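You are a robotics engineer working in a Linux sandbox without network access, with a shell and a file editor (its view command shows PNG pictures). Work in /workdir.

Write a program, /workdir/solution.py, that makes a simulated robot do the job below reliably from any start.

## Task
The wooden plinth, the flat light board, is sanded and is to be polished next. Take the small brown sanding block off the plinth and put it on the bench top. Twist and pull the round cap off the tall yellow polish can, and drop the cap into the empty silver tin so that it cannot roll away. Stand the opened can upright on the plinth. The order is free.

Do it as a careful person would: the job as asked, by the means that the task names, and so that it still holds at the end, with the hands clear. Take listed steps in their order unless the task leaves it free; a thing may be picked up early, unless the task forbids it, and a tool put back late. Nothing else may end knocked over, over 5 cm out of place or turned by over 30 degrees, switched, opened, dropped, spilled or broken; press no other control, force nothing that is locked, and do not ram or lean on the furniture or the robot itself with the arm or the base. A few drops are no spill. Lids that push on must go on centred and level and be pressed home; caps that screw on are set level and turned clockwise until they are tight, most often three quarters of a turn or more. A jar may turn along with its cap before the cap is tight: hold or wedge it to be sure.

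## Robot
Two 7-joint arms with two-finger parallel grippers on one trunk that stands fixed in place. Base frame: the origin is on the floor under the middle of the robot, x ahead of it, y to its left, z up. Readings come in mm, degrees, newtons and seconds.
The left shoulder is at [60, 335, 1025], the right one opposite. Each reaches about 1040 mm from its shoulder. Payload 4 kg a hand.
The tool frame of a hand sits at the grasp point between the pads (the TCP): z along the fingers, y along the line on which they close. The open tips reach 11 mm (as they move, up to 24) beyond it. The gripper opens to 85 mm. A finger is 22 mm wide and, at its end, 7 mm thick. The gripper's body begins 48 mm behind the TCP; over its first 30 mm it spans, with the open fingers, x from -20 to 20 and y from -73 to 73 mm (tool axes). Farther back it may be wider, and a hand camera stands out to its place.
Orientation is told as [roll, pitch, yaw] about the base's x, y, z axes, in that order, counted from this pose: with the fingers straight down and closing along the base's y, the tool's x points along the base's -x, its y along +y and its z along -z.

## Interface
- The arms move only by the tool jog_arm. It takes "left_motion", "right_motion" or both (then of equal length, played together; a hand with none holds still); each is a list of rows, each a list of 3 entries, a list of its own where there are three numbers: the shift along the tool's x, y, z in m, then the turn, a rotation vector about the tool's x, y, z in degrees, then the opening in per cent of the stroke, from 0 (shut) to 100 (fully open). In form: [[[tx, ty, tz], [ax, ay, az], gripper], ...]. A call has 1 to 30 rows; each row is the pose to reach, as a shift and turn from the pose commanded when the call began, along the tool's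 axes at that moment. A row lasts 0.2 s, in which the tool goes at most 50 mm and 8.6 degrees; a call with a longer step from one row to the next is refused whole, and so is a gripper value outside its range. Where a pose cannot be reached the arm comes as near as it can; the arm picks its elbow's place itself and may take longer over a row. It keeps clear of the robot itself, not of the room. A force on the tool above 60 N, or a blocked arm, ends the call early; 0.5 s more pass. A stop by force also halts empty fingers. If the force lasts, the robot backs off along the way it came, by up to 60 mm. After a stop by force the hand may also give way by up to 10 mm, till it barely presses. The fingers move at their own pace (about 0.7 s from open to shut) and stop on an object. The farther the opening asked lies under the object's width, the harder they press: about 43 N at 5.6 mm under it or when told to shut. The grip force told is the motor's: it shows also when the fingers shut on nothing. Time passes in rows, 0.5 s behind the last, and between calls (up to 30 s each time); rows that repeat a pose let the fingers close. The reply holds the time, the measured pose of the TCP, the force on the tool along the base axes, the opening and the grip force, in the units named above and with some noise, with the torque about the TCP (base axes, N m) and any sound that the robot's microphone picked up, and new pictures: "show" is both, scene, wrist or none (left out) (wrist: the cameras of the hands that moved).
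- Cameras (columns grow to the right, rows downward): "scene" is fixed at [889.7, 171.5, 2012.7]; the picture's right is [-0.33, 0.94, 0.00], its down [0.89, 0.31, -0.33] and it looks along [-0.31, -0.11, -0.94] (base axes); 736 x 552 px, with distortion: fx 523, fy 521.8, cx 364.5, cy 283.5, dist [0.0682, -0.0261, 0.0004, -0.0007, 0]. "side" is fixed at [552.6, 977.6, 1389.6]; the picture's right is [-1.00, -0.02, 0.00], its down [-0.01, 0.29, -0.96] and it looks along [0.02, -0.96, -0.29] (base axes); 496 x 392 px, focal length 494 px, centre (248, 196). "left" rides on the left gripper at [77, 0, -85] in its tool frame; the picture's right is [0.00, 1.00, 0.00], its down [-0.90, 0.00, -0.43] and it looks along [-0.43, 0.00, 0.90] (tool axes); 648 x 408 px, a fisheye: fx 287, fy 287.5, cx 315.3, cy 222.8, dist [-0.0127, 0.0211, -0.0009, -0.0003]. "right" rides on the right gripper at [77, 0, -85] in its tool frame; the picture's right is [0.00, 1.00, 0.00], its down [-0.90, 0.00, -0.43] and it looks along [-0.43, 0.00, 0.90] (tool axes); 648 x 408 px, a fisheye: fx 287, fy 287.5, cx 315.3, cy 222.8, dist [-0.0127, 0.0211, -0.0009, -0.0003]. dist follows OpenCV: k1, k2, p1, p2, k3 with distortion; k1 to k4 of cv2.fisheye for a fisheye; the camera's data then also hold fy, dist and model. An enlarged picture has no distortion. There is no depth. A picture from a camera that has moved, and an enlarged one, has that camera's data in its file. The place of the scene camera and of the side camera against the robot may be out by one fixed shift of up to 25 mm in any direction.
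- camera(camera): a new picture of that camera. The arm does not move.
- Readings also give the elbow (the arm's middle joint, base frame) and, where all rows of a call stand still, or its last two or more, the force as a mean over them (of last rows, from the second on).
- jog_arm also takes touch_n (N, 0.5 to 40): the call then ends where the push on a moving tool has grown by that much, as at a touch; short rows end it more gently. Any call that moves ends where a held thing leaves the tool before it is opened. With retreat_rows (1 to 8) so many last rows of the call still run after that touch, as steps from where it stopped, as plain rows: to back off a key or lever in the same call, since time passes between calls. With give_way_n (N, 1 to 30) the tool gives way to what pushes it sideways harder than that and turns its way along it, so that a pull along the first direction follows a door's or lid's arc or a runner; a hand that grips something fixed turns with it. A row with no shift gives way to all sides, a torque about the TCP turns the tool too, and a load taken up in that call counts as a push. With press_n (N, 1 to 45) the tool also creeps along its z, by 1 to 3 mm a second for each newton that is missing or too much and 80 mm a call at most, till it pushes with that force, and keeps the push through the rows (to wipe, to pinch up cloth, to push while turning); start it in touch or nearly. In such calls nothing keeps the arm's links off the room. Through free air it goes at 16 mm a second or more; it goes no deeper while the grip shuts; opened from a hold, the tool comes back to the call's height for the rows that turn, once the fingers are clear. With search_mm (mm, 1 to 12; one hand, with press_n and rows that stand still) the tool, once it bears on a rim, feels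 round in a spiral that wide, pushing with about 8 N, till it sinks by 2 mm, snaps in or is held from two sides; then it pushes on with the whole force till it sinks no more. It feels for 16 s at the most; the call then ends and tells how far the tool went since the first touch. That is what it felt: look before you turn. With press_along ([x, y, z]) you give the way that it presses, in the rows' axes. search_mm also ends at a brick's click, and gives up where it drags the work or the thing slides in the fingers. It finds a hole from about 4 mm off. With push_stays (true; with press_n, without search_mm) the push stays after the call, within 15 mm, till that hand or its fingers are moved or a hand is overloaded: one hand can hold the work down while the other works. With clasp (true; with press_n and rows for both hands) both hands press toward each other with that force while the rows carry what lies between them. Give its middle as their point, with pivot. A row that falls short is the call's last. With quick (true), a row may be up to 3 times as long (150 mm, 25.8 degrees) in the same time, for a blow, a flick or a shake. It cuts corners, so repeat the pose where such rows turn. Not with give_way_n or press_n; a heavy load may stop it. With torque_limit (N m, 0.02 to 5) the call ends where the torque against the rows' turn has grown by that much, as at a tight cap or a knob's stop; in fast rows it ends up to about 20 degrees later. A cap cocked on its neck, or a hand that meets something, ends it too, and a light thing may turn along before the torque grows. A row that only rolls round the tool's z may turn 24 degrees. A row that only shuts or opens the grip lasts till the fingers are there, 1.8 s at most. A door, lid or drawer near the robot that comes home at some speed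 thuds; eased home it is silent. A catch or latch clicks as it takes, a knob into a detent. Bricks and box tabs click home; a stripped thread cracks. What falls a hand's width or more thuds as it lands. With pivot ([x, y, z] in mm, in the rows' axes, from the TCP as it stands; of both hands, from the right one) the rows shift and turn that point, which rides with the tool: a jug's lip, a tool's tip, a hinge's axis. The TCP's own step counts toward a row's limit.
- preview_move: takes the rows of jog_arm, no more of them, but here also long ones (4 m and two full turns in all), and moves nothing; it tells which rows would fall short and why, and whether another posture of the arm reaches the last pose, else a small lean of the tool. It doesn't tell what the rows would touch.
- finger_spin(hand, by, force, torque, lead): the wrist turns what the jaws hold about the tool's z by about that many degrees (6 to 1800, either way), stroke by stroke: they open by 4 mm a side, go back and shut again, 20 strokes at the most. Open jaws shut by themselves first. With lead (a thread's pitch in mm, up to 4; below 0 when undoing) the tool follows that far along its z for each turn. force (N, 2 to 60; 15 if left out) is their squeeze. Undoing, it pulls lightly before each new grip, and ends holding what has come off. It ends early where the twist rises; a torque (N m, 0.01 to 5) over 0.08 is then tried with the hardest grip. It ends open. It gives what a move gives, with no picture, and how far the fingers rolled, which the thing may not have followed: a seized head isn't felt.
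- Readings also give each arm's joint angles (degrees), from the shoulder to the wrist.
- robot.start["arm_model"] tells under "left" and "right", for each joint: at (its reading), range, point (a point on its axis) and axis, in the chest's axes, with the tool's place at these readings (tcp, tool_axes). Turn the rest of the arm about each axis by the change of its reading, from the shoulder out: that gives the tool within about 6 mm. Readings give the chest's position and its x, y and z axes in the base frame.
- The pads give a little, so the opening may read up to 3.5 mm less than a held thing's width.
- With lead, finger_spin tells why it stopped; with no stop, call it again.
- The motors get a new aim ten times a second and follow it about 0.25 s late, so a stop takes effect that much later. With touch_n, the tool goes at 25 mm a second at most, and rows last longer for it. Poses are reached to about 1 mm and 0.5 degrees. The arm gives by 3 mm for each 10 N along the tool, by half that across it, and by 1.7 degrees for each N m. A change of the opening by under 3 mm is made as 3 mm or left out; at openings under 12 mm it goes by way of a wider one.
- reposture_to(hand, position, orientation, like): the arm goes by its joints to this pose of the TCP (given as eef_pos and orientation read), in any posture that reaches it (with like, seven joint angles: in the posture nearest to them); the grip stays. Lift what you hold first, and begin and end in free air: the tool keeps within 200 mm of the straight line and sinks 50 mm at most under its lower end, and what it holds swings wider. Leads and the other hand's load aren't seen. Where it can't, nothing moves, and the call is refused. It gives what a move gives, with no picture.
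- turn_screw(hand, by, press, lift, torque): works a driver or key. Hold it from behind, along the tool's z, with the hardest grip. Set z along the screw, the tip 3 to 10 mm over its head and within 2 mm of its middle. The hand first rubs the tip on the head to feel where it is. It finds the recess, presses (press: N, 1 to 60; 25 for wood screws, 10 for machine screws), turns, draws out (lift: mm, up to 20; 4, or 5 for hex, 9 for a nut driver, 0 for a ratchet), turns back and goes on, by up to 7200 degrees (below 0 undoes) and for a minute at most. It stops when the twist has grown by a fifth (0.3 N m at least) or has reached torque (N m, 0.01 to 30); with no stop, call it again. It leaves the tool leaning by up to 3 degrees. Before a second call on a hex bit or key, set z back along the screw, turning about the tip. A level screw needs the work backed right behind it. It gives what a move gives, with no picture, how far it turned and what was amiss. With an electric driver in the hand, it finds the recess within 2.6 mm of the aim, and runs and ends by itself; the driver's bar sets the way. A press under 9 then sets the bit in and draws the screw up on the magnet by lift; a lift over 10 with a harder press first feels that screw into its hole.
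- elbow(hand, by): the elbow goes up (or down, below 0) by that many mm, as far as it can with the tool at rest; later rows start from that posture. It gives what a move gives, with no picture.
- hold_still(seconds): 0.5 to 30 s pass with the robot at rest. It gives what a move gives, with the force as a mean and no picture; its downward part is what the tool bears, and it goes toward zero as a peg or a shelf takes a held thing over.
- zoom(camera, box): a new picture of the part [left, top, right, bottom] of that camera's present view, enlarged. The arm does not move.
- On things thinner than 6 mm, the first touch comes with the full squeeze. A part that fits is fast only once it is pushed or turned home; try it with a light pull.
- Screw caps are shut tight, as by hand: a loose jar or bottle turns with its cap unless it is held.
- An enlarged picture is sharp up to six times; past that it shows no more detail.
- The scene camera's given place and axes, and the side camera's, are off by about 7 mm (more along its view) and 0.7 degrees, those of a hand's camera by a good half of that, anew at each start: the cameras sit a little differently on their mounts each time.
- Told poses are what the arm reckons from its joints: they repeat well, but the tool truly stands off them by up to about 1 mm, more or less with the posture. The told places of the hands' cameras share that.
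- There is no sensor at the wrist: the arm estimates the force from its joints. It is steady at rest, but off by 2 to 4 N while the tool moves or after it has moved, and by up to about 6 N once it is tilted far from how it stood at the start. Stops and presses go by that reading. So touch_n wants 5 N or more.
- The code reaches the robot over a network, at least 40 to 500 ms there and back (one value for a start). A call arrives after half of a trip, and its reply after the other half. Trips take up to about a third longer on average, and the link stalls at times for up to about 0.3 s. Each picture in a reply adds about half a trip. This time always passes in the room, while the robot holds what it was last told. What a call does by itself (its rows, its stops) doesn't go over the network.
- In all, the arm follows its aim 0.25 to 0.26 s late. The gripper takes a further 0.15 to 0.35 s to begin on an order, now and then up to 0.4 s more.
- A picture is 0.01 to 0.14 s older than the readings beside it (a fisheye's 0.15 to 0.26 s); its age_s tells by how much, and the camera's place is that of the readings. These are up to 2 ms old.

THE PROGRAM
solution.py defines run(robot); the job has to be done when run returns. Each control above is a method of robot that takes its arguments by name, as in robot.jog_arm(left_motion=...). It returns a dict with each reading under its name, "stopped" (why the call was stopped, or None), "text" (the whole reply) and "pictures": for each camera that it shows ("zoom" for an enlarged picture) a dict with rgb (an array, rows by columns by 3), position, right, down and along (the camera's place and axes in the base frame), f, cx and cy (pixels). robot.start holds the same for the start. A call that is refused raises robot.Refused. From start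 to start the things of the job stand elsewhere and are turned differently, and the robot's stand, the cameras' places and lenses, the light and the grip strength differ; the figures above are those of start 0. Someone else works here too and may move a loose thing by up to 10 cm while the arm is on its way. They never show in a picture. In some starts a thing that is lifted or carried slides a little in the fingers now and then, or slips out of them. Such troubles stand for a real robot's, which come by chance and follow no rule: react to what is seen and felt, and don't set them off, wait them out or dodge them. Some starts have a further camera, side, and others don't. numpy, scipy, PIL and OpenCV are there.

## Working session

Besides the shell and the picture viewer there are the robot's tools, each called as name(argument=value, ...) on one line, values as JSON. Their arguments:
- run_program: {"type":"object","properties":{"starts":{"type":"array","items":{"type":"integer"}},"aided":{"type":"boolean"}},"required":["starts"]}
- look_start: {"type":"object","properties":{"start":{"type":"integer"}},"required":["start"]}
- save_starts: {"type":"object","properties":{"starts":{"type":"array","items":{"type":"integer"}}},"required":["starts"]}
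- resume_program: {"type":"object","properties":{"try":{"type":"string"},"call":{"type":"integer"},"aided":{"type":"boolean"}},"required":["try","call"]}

Start 0 reads:
clock: 0.0
left_eef_pos: [353.6, 520.6, 1213.2]
left_orientation: [0.0, 0.1, 0.1]
left_force: [0.0, 0.0, 0.0]
left_torque: [0.0, 0.0, 0.0]
left_gripper_width: 85.1
left_gripper_force: 0.0
left_joint angles: [1.6, 6.6, 41.6, 70.1, -4.5, 104.9, -141.3]
left_elbow: [113.0, 336.0, 1442.1]
right_eef_pos: [299.4, -227.7, 1227.8]
right_orientation: [0.0, 0.0, 0.1]
right_force: [0.0, 0.0, 0.0]
right_torque: [0.0, 0.0, 0.0]
right_gripper_width: 85.1
right_gripper_force: 0.2
right_joint angles: [86.5, -11.4, 48.1, 79.3, 9.0, 108.2, 143.8]
right_elbow: [63.0, -409.0, 1437.9]
chest position: [0.1, 0.2, 1024.9]
chest axes: [[1.0, 0.0, 0.0], [0.0, 1.0, 0.0], [0.0, 0.0, 1.0]]
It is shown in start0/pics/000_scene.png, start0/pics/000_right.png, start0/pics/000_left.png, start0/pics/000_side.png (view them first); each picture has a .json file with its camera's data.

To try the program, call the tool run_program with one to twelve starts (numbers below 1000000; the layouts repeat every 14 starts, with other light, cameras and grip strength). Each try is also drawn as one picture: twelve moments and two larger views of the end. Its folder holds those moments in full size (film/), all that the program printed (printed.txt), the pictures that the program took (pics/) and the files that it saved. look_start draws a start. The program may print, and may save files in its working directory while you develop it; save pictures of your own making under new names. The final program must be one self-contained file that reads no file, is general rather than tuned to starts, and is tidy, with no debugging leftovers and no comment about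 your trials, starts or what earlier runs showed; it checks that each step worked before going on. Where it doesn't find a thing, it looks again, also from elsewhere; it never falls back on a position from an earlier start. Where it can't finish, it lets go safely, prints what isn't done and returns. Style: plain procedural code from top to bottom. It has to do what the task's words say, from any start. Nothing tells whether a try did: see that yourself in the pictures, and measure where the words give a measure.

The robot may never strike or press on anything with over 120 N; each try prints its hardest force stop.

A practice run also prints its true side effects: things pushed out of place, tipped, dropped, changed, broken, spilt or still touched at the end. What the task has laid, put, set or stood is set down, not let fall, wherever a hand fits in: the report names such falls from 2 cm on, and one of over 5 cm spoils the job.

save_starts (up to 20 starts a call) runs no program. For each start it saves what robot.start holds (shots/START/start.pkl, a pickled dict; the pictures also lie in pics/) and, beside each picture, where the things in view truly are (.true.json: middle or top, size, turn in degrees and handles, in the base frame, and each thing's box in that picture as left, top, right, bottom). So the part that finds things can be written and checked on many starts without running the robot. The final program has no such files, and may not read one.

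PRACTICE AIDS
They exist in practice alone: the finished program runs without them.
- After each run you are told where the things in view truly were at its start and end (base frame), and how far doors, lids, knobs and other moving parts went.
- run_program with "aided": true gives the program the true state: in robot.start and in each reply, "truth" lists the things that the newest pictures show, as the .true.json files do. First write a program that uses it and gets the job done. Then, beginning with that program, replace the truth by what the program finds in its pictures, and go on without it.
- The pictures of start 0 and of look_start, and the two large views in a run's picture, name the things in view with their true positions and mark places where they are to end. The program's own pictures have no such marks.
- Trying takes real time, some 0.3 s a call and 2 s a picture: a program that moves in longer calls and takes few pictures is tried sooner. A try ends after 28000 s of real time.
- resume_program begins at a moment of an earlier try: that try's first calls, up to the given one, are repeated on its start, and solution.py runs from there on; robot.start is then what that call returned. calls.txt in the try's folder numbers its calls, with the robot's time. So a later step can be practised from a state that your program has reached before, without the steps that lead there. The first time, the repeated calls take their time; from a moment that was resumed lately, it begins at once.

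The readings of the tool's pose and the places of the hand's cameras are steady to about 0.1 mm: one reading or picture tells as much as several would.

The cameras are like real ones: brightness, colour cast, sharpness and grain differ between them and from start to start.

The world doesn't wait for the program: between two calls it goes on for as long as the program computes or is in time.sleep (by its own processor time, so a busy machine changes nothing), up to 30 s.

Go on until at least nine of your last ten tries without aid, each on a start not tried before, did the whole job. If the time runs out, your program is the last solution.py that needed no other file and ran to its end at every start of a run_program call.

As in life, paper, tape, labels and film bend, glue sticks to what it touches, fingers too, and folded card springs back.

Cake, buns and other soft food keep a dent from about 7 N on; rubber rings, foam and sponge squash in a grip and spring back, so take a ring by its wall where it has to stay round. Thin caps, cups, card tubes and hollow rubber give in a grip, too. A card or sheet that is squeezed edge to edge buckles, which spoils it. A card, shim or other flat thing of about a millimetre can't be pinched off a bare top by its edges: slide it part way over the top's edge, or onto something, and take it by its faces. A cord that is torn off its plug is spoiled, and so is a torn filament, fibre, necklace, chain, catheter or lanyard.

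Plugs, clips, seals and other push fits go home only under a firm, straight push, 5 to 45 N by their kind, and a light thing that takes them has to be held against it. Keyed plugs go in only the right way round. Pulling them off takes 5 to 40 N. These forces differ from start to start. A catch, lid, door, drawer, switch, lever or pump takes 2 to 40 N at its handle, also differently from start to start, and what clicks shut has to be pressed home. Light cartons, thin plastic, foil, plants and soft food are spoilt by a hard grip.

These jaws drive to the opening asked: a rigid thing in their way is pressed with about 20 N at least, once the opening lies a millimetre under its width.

```bash
cd /workdir; ls -laR . | head -50; for f in start0/pics/*.json; do echo $f; cat $f; echo; done; nproc; free -g; python3 -c "import cv2, scipy, numpy; print(cv2.__version__, scipy.__version__, numpy.__version__)"
```

```text
.:
total 16
drwxr-xr-x  4 agent agent 4096 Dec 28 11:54 .
drwxr-xr-x 22 root  root  4096 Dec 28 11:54 ..
drwxr-xr-x  2 agent agent 4096 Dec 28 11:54 pics
drwxr-xr-x  3 agent agent 4096 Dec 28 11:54 start0

./pics:
total 8
drwxr-xr-x 2 agent agent 4096 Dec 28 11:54 .
drwxr-xr-x 4 agent agent 4096 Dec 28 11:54 ..

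./start0:
total 12
drwxr-xr-x 3 agent agent 4096 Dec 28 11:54 .
drwxr-xr-x 4 agent agent 4096 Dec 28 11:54 ..
drwxr-xr-x 2 agent agent 4096 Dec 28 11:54 pics

./start0/pics:
total 1368
drwxr-xr-x 2 agent agent   4096 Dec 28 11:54 .
drwxr-xr-x 3 agent agent   4096 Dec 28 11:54 ..
-rw-r--r-- 1 agent agent    268 Jan  1  1970 000_left.json
-rw-r--r-- 1 agent agent 291941 Jan  1  1970 000_left.png
-rw-r--r-- 1 agent agent    274 Jan  1  1970 000_right.json
-rw-r--r-- 1 agent agent 293856 Jan  1  1970 000_right.png
-rw-r--r-- 1 agent agent    273 Jan  1  1970 000_scene.json
-rw-r--r-- 1 agent agent 516404 Jan  1  1970 000_scene.png
-rw-r--r-- 1 agent agent    197 Jan  1  1970 000_side.json
-rw-r--r-- 1 agent agent 262345 Jan  1  1970 000_side.png
start0/pics/000_left.json
{"position": [276.7, 520.0, 1298.5], "right": [-0.0009, 1.0, 0.0], "down": [0.9033, 0.0007, 0.4291], "along": [0.4291, 0.0005, -0.9033], "f": 287.0, "cx": 315.3, "cy": 222.8, "fy": 287.5, "dist": [-0.0127, 0.0211, -0.0009, -0.0003], "model": "fisheye", "age_s": 0.201}
start0/pics/000_right.json
{"position": [222.4, -227.5, 1312.4], "right": [-0.0009, 1.0, -0.0007], "down": [0.9028, 0.0012, 0.4302], "along": [0.4302, -0.0003, -0.9028], "f": 287.0, "cx": 315.3, "cy": 222.8, "fy": 287.5, "dist": [-0.0127, 0.0211, -0.0009, -0.0003], "model": "fisheye", "age_s": 0.187}
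start0/pics/000_scene.json
{"position": [889.7, 171.5, 2012.7], "right": [-0.3285, 0.9445, 0.0], "down": [0.8922, 0.3104, -0.328], "along": [-0.3098, -0.1078, -0.9447], "f": 523.0, "cx": 364.5, "cy": 283.5, "fy": 521.8, "dist": [0.0682, -0.0261, 0.0004, -0.0007, 0], "model": "radial", "age_s": 0.03}
start0/pics/000_side.json
{"position": [552.6, 977.6, 1389.6], "right": [-0.9998, -0.0202, 0.0], "down": [-0.0059, 0.2937, -0.9559], "along": [0.0193, -0.9557, -0.2937], "f": 494.5, "cx": 248.0, "cy": 196.0, "age_s": 0.045}
2
               total        used        free      shared  buff/cache   available
Mem:               3           0           3           0           0           3
Swap:              0           0           0
4.12.0 1.16.1 2.3.5
```

View /workdir/start0/pics/000_scene.png

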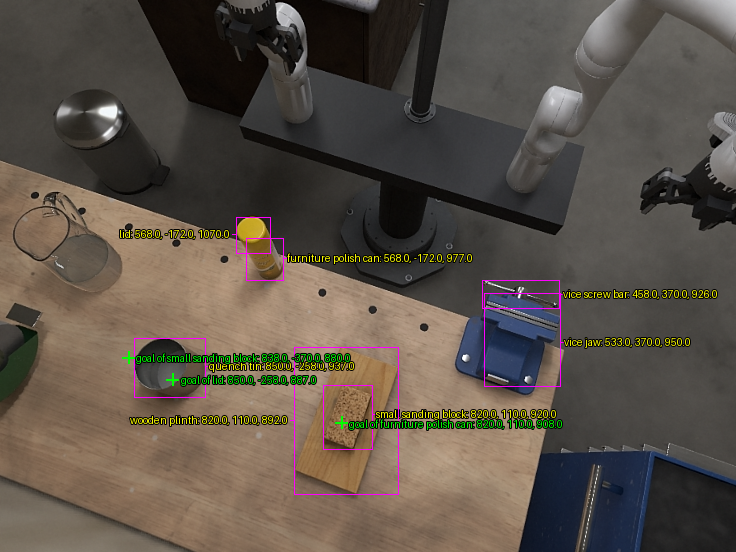

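View /workdir/start0/pics/000_right.png

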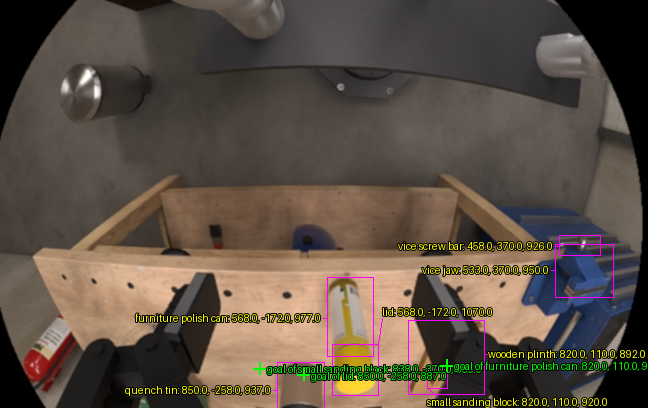

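View /workdir/start0/pics/000_left.png

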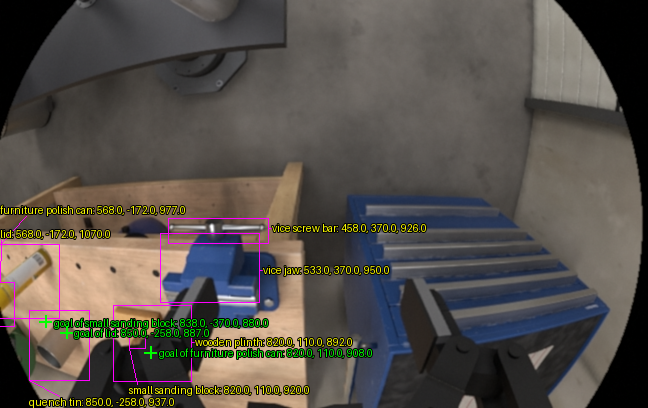

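View /workdir/start0/pics/000_side.png

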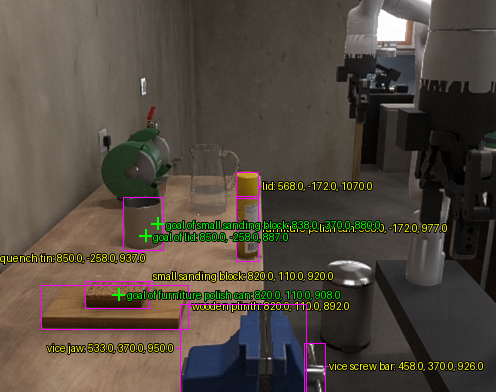

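save_starts(starts=[0,1,2,3,4,5,6,7,8,9,10,11,12,13,14,15,16,17,18,19])

```text
shots/0: start.pkl, pics/000_scene.true.json, pics/000_right.true.json, pics/000_left.true.json, pics/000_side.true.json
shots/1: start.pkl, pics/000_scene.true.json, pics/000_right.true.json, pics/000_left.true.json, pics/000_side.true.json
shots/2: start.pkl, pics/000_scene.true.json, pics/000_right.true.json, pics/000_left.true.json, pics/000_side.true.json
shots/3: start.pkl, pics/000_scene.true.json, pics/000_right.true.json, pics/000_left.true.json, pics/000_side.true.json
shots/4: start.pkl, pics/000_scene.true.json, pics/000_right.true.json, pics/000_left.true.json, pics/000_side.true.json
shots/5: start.pkl, pics/000_scene.true.json, pics/000_right.true.json, pics/000_left.true.json, pics/000_side.true.json
shots/6: start.pkl, pics/000_scene.true.json, pics/000_right.true.json, pics/000_left.true.json, pics/000_side.true.json
shots/7: start.pkl, pics/000_scene.true.json, pics/000_right.true.json, pics/000_left.true.json, pics/000_side.true.json
shots/8: start.pkl, pics/000_scene.true.json, pics/000_right.true.json, pics/000_left.true.json, pics/000_side.true.json
shots/9: start.pkl, pics/000_scene.true.json, pics/000_right.true.json, pics/000_left.true.json, pics/000_side.true.json
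shots/10: start.pkl, pics/000_scene.true.json, pics/000_right.true.json, pics/000_left.true.json, pics/000_side.true.json
shots/11: start.pkl, pics/000_scene.true.json, pics/000_right.true.json, pics/000_left.true.json, pics/000_side.true.json
shots/12: start.pkl, pics/000_scene.true.json, pics/000_right.true.json, pics/000_left.true.json, pics/000_side.true.json
shots/13: start.pkl, pics/000_scene.true.json, pics/000_right.true.json, pics/000_left.true.json, pics/000_side.true.json
shots/14: start.pkl, pics/000_scene.true.json, pics/000_right.true.json, pics/000_left.true.json, pics/000_side.true.json
shots/15: start.pkl, pics/000_scene.true.json, pics/000_right.true.json, pics/000_left.true.json, pics/000_side.true.json
shots/16: start.pkl, pics/000_scene.true.json, pics/000_right.true.json, pics/000_left.true.json, pics/000_side.true.json
shots/17: start.pkl, pics/000_scene.true.json, pics/000_right.true.json, pics/000_left.true.json, pics/000_side.true.json
shots/18: start.pkl, pics/000_scene.true.json, pics/000_right.true.json, pics/000_left.true.json, pics/000_side.true.json
shots/19: start.pkl, pics/000_scene.true.json, pics/000_right.true.json, pics/000_left.true.json, pics/000_side.true.json
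```

```bash
cd /workdir; ls shots/0 shots/0/pics; cat shots/0/pics/000_scene.true.json; echo; python3 -c "
import pickle
s=pickle.load(open('shots/0/start.pkl','rb'))
for k,v in s.items():
    if k=='pictures':
        for c,p in v.items(): print(c,{a:(b if a!='rgb' else b.shape) for a,b in p.items()})
    else: print(k,repr(v))
"
```

```text
shots/0:
pics
start.pkl

shots/0/pics:
000_left.json
000_left.png
000_left.true.json
000_right.json
000_right.png
000_right.true.json
000_scene.json
000_scene.png
000_scene.true.json
000_side.json
000_side.png
000_side.true.json
{"time_s": 0.0, "things": [{"name": "small sanding block", "centre": [820.0, 110.0, 920.0], "size": [110.0, 62.0, 30.0], "yaw": -180.0, "tilt": 0, "foot_top_z": [905.0, 935.0], "box": [323, 385, 372, 449]}, {"name": "side bench top", "top": [838.0, -370.0, 880.0], "size": [1248.0, 608.0], "yaw": -90.0}, {"name": "furniture polish can", "centre": [568.0, -172.0, 977.0], "size": [57.0, 57.0, 195.0], "yaw": 99.0, "tilt": 0, "foot_top_z": [880.0, 1075.0], "box": [246, 238, 283, 280]}, {"name": "lid", "centre": [568.0, -172.0, 1070.0], "size": [57.0, 57.0, 52.0], "yaw": 99.0, "tilt": 0, "foot_top_z": [1044.0, 1096.0], "box": [236, 217, 270, 253]}, {"name": "quench tin", "centre": [850.0, -258.0, 937.0], "size": [100.0, 100.0, 115.0], "yaw": 132.0, "tilt": 0, "foot_top_z": [880.0, 995.0], "box": [134, 338, 205, 397]}, {"name": "wooden plinth", "centre": [820.0, 110.0, 892.0], "size": [260.0, 130.0, 25.0], "yaw": -180.0, "tilt": 0, "foot_top_z": [880.0, 905.0], "box": [294, 347, 398, 494]}, {"name": "vice screw bar", "centre": [458.0, 370.0, 926.0], "handles": [[456.0, 370.0, 926.0]], "moves": "turns", "axis": [-1.0, 0.0, 0.0], "pivot": [474.0, 370.0, 926.0], "now": -0.0, "shut_open": [0.0, 200.0], "box": [482, 280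, 559, 308]}, {"name": "vice jaw", "centre": [533.0, 370.0, 950.0], "moves": "slides", "axis": [-1.0, 0.0, 0.0], "now": -0.0, "shut_open": [0.0, 80.0], "box": [484, 293, 560, 386]}]}
stopped None
text 'clock: 0.0\nleft_eef_pos: [353.6, 520.6, 1213.2]\nleft_orientation: [0.0, 0.1, 0.1]\nleft_force: [0.0, 0.0, 0.0]\nleft_torque: [0.0, 0.0, 0.0]\nleft_gripper_width: 85.1\nleft_gripper_force: 0.0\nleft_joint angles: [1.6, 6.6, 41.6, 70.1, -4.5, 104.9, -141.3]\nleft_elbow: [113.0, 336.0, 1442.1]\nright_eef_pos: [299.4, -227.7, 1227.8]\nright_orientation: [0.0, 0.0, 0.1]\nright_force: [0.0, 0.0, 0.0]\nright_torque: [0.0, 0.0, 0.0]\nright_gripper_width: 85.1\nright_gripper_force: 0.2\nright_joint angles: [86.5, -11.4, 48.1, 79.3, 9.0, 108.2, 143.8]\nright_elbow: [63.0, -409.0, 1437.9]\nchest position: [0.1, 0.2, 1024.9]\nchest axes: [[1.0, 0.0, 0.0], [0.0, 1.0, 0.0], [0.0, 0.0, 1.0]]'
clock 0.0
left_eef_pos [353.6, 520.6, 1213.2]
left_orientation [0.0, 0.1, 0.1]
left_force [0.0, 0.0, 0.0]
left_torque [0.0, 0.0, 0.0]
left_gripper_width 85.1
left_gripper_force 0.0
left_joint angles [1.6, 6.6, 41.6, 70.1, -4.5, 104.9, -141.3]
left_elbow [113.0, 336.0, 1442.1]
right_eef_pos [299.4, -227.7, 1227.8]
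right_orientation [0.0, 0.0, 0.1]
right_force [0.0, 0.0, 0.0]
right_torque [0.0, 0.0, 0.0]
right_gripper_width 85.1
right_gripper_force 0.2
right_joint angles [86.5, -11.4, 48.1, 79.3, 9.0, 108.2, 143.8]
right_elbow [63.0, -409.0, 1437.9]
chest position [0.1, 0.2, 1024.9]
chest axes [[1.0, 0.0, 0.0], [0.0, 1.0, 0.0], [0.0, 0.0, 1.0]]
scene {'position': array([ 889.7,  171.5, 2012.7]), 'right': array([-0.3285,  0.9445,  0.    ]), 'down': array([ 0.8922,  0.3104, -0.328 ]), 'along': array([-0.3098, -0.1078, -0.9447]), 'f': 523.0, 'cx': 364.5, 'cy': 283.5, 'fy': 521.8, 'dist': array([ 0.0682, -0.0261,  0.0004, -0.0007,  0.    ]), 'model': 'radial', 'age_s': 0.03, 'rgb': (552, 736, 3)}
right {'position': array([ 222.4, -227.5, 1312.4]), 'right': array([-9.e-04,  1.e+00, -7.e-04]), 'down': array([0.9028, 0.0012, 0.4302]), 'along': array([ 4.302e-01, -3.000e-04, -9.028e-01]), 'f': 287.0, 'cx': 315.3, 'cy': 222.8, 'fy': 287.5, 'dist': array([-0.0127,  0.0211, -0.0009, -0.0003]), 'model': 'fisheye', 'age_s': 0.187, 'rgb': (408, 648, 3)}
left {'position': array([ 276.7,  520. , 1298.5]), 'right': array([-9.e-04,  1.e+00,  0.e+00]), 'down': array([9.033e-01, 7.000e-04, 4.291e-01]), 'along': array([ 4.291e-01,  5.000e-04, -9.033e-01]), 'f': 287.0, 'cx': 315.3, 'cy': 222.8, 'fy': 287.5, 'dist': array([-0.0127,  0.0211, -0.0009, -0.0003]), 'model': 'fisheye', 'age_s': 0.201, 'rgb': (408, 648, 3)}
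side {'position': array([ 552.6,  977.6, 1389.6]), 'right': array([-0.9998, -0.0202,  0.    ]), 'down': array([-0.0059,  0.2937, -0.9559]), 'along': array([ 0.0193, -0.9557, -0.2937]), 'f': 494.5, 'cx': 248.0, 'cy': 196.0, 'age_s': 0.045, 'rgb': (392, 496, 3)}
arm_model {'left': {'at': [1.59, 6.59, 41.64, 70.12, -4.45, 104.94, -141.34], 'range': [[-175.0, 175.0], [-126.0, 126.0], [-175.0, 175.0], [2.0, 145.0], [-175.0, 175.0], [-117.0, 117.0], [-175.0, 175.0]], 'point': [[60.0, 330.0, -128.4], [60.1, 335.4, 0.0], [84.5, 341.1, 209.0], [112.7, 335.5, 417.5], [274.0, 456.6, 470.6], [354.0, 520.4, 497.8], [353.9, 520.4, 330.4]], 'axis': [[0.0, 0.0, -1.0], [0.0277, 0.9996, 0.0], [0.1148, -0.0032, 0.9934], [-0.639, 0.7654, 0.0763], [0.7543, 0.6041, 0.2571], [-0.6254, 0.7803, 0.0012], [-0.0014, 0.0004, -1.0]], 'slides': [False, False, False, False, False, False, False], 'tcp': [353.7, 520.4, 188.3], 'tool_axes': [[-1.0, -0.0009, 0.0014], [-0.0009, 1.0, 0.0004], [-0.0014, 0.0004, -1.0]]}, 'right': {'at': [86.51, -11.44, 48.06, 79.32, 8.95, 108.2, 143.84], 'range': [[-175.0, 175.0], [-126.0, 126.0], [-175.0, 175.0], [2.0, 145.0], [-175.0, 175.0], [-117.0, 117.0], [-175.0, 175.0]], 'point': [[60.0, -330.0, -128.4], [65.4, -330.3, 0.0], [69.2, -372.4, 206.2], [62.7, -409.2, 413.3], [218.5, -287.3, 479.3], [299.6, -227.7, 512.3], [299.4, -227.6, 344.9]], 'axis': [[0.0, 0.0, 1.0], [-0.9981, 0.0609, 0.0], [0.0121, 0.1981, -0.9801], [-0.6227, 0.7684, 0.1476], [-0.7666, -0.5613, -0.312], [-0.5907, 0.8069, -0.0002], [0.0002, 0.0004, 1.0]], 'slides': [False, False, False, False, False, False, False], 'tcp': [299.4, -227.6, 202.8], 'tool_axes': [[-1.0, -0.0009, 0.0002], [-0.0009, 1.0, -0.0004], [-0.0002, -0.0004, -1.0]]}}
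```

```bash
cd /workdir; mkdir -p view; python3 -c "
import pickle, numpy as np, cv2
ims=[]
for i in range(20):
    s=pickle.load(open(f'shots/{i}/start.pkl','rb'))
    im=s['pictures']['scene']['rgb'][:,:,::-1].copy()
    print(i, im.shape, list(s['pictures']), s['pictures']['scene']['position'], s['pictures']['scene']['f'], s['left_eef_pos'], s['right_eef_pos'], s['chest position'])
    cv2.putText(im,str(i),(10,30),0,1,(0,255,255),2)
    ims.append(cv2.resize(im,(736,552)))
for k in range(5):
    a=ims[4*k:4*k+4]
    cv2.imwrite(f'view/m{k}.png',np.vstack([np.hstack(a[:2]),np.hstack(a[2:])]))
"
```

```text
0 (552, 736, 3) ['scene', 'right', 'left', 'side'] [ 889.7  171.5 2012.7] 523.0 [353.6, 520.6, 1213.2] [299.4, -227.7, 1227.8] [0.1, 0.2, 1024.9]
1 (552, 736, 3) ['scene', 'right', 'left', 'side'] [ 750.5  206.3 1976.4] 621.4 [325.0, 189.2, 1186.0] [340.2, -160.7, 1224.9] [0.1, 0.1, 1024.9]
2 (552, 736, 3) ['scene', 'right', 'left', 'side'] [ 926.8 -219.5 1946.7] 647.4 [369.9, 67.0, 1185.3] [383.6, -254.2, 1185.8] [0.0, -0.0, 1024.8]
3 (552, 736, 3) ['scene', 'right', 'left', 'side'] [ 697.7 -119.3 1946.4] 576.1 [372.0, 56.2, 1185.8] [337.1, -312.7, 1186.3] [0.0, -0.0, 1024.8]
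4 (552, 736, 3) ['scene', 'right', 'left', 'side'] [ 700.5   31.1 1979.8] 590.7 [334.8, 171.7, 1185.8] [341.5, -157.7, 1186.3] [0.1, -0.2, 1024.7]
5 (552, 736, 3) ['scene', 'right', 'left', 'side'] [ 466.7 -310.6 1989.3] 603.0 [364.1, 94.2, 1185.5] [291.0, -238.6, 1236.7] [-0.2, 0.0, 1024.7]
6 (552, 736, 3) ['scene', 'right', 'left', 'side'] [ 406.3   11.4 1949.7] 745.9 [348.5, 140.5, 1185.8] [316.0, -203.5, 1215.1] [0.2, 0.0, 1024.8]
7 (552, 736, 3) ['scene', 'right', 'left', 'side'] [ 693.7  145.9 2077.8] 513.9 [340.6, 538.6, 1211.7] [341.8, -157.4, 1186.2] [-0.1, 0.0, 1024.7]
8 (552, 736, 3) ['scene', 'right', 'left', 'side'] [ 688.3  159.8 1932. ] 634.3 [357.7, 116.1, 1186.3] [374.0, -267.9, 1185.9] [-0.1, -0.0, 1024.7]
9 (552, 736, 3) ['scene', 'right', 'left', 'side'] [ 746.3 -384.4 1911.2] 666.9 [458.5, 31.0, 1185.5] [390.7, -242.4, 1186.5] [-0.1, -0.1, 1024.6]
10 (552, 736, 3) ['scene', 'right', 'left', 'side'] [ 817.   248.5 2033.7] 529.1 [463.5, 580.4, 1186.6] [377.9, -262.0, 1186.2] [-0.0, 0.1, 1024.9]
11 (552, 736, 3) ['scene', 'right', 'left', 'side'] [ 946.7  323.8 1997.8] 529.0 [321.7, 562.5, 1185.9] [347.5, -145.7, 1185.6] [0.1, 0.2, 1024.7]
12 (552, 736, 3) ['scene', 'right', 'left', 'side'] [ 745.   112.1 2003.8] 517.9 [340.4, 159.7, 1185.8] [350.8, -134.9, 1214.8] [-0.1, 0.0, 1024.8]
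13 (552, 736, 3) ['scene', 'right', 'left', 'side'] [ 789.2  299.9 2024.4] 583.4 [481.9, 549.8, 1185.9] [294.3, -234.4, 1241.7] [-0.0, -0.1, 1025.0]
14 (552, 736, 3) ['scene', 'right', 'left', 'side'] [ 768.5  118.9 1950.7] 578.4 [359.3, 111.1, 1185.8] [314.7, -205.5, 1246.1] [0.1, 0.2, 1025.0]
15 (552, 736, 3) ['scene', 'right', 'left', 'side'] [ 588.5   40.5 2008. ] 585.9 [328.9, 183.5, 1186.1] [355.4, -123.1, 1185.7] [-0.1, 0.2, 1024.6]
16 (552, 736, 3) ['scene', 'right', 'left', 'side'] [ 965.9 -114.  2026. ] 590.7 [479.4, 554.2, 1186.1] [276.1, -255.5, 1260.0] [-0.0, 0.0, 1024.7]
17 (552, 736, 3) ['scene', 'right', 'left', 'side'] [ 736.5  354.8 2011.1] 750.2 [374.6, 482.2, 1185.8] [344.7, -303.4, 1230.9] [-0.2, 0.0, 1024.8]
18 (552, 736, 3) ['scene', 'right', 'left', 'side'] [ 724.1  296.  2050.4] 530.6 [314.2, 571.0, 1225.4] [357.3, -116.8, 1185.9] [-0.0, -0.0, 1024.9]
19 (552, 736, 3) ['scene', 'right', 'left', 'side'] [ 849.5  -90.5 1962. ] 534.0 [370.0, 67.6, 1185.8] [371.7, -270.8, 1185.9] [0.1, -0.1, 1024.9]
```

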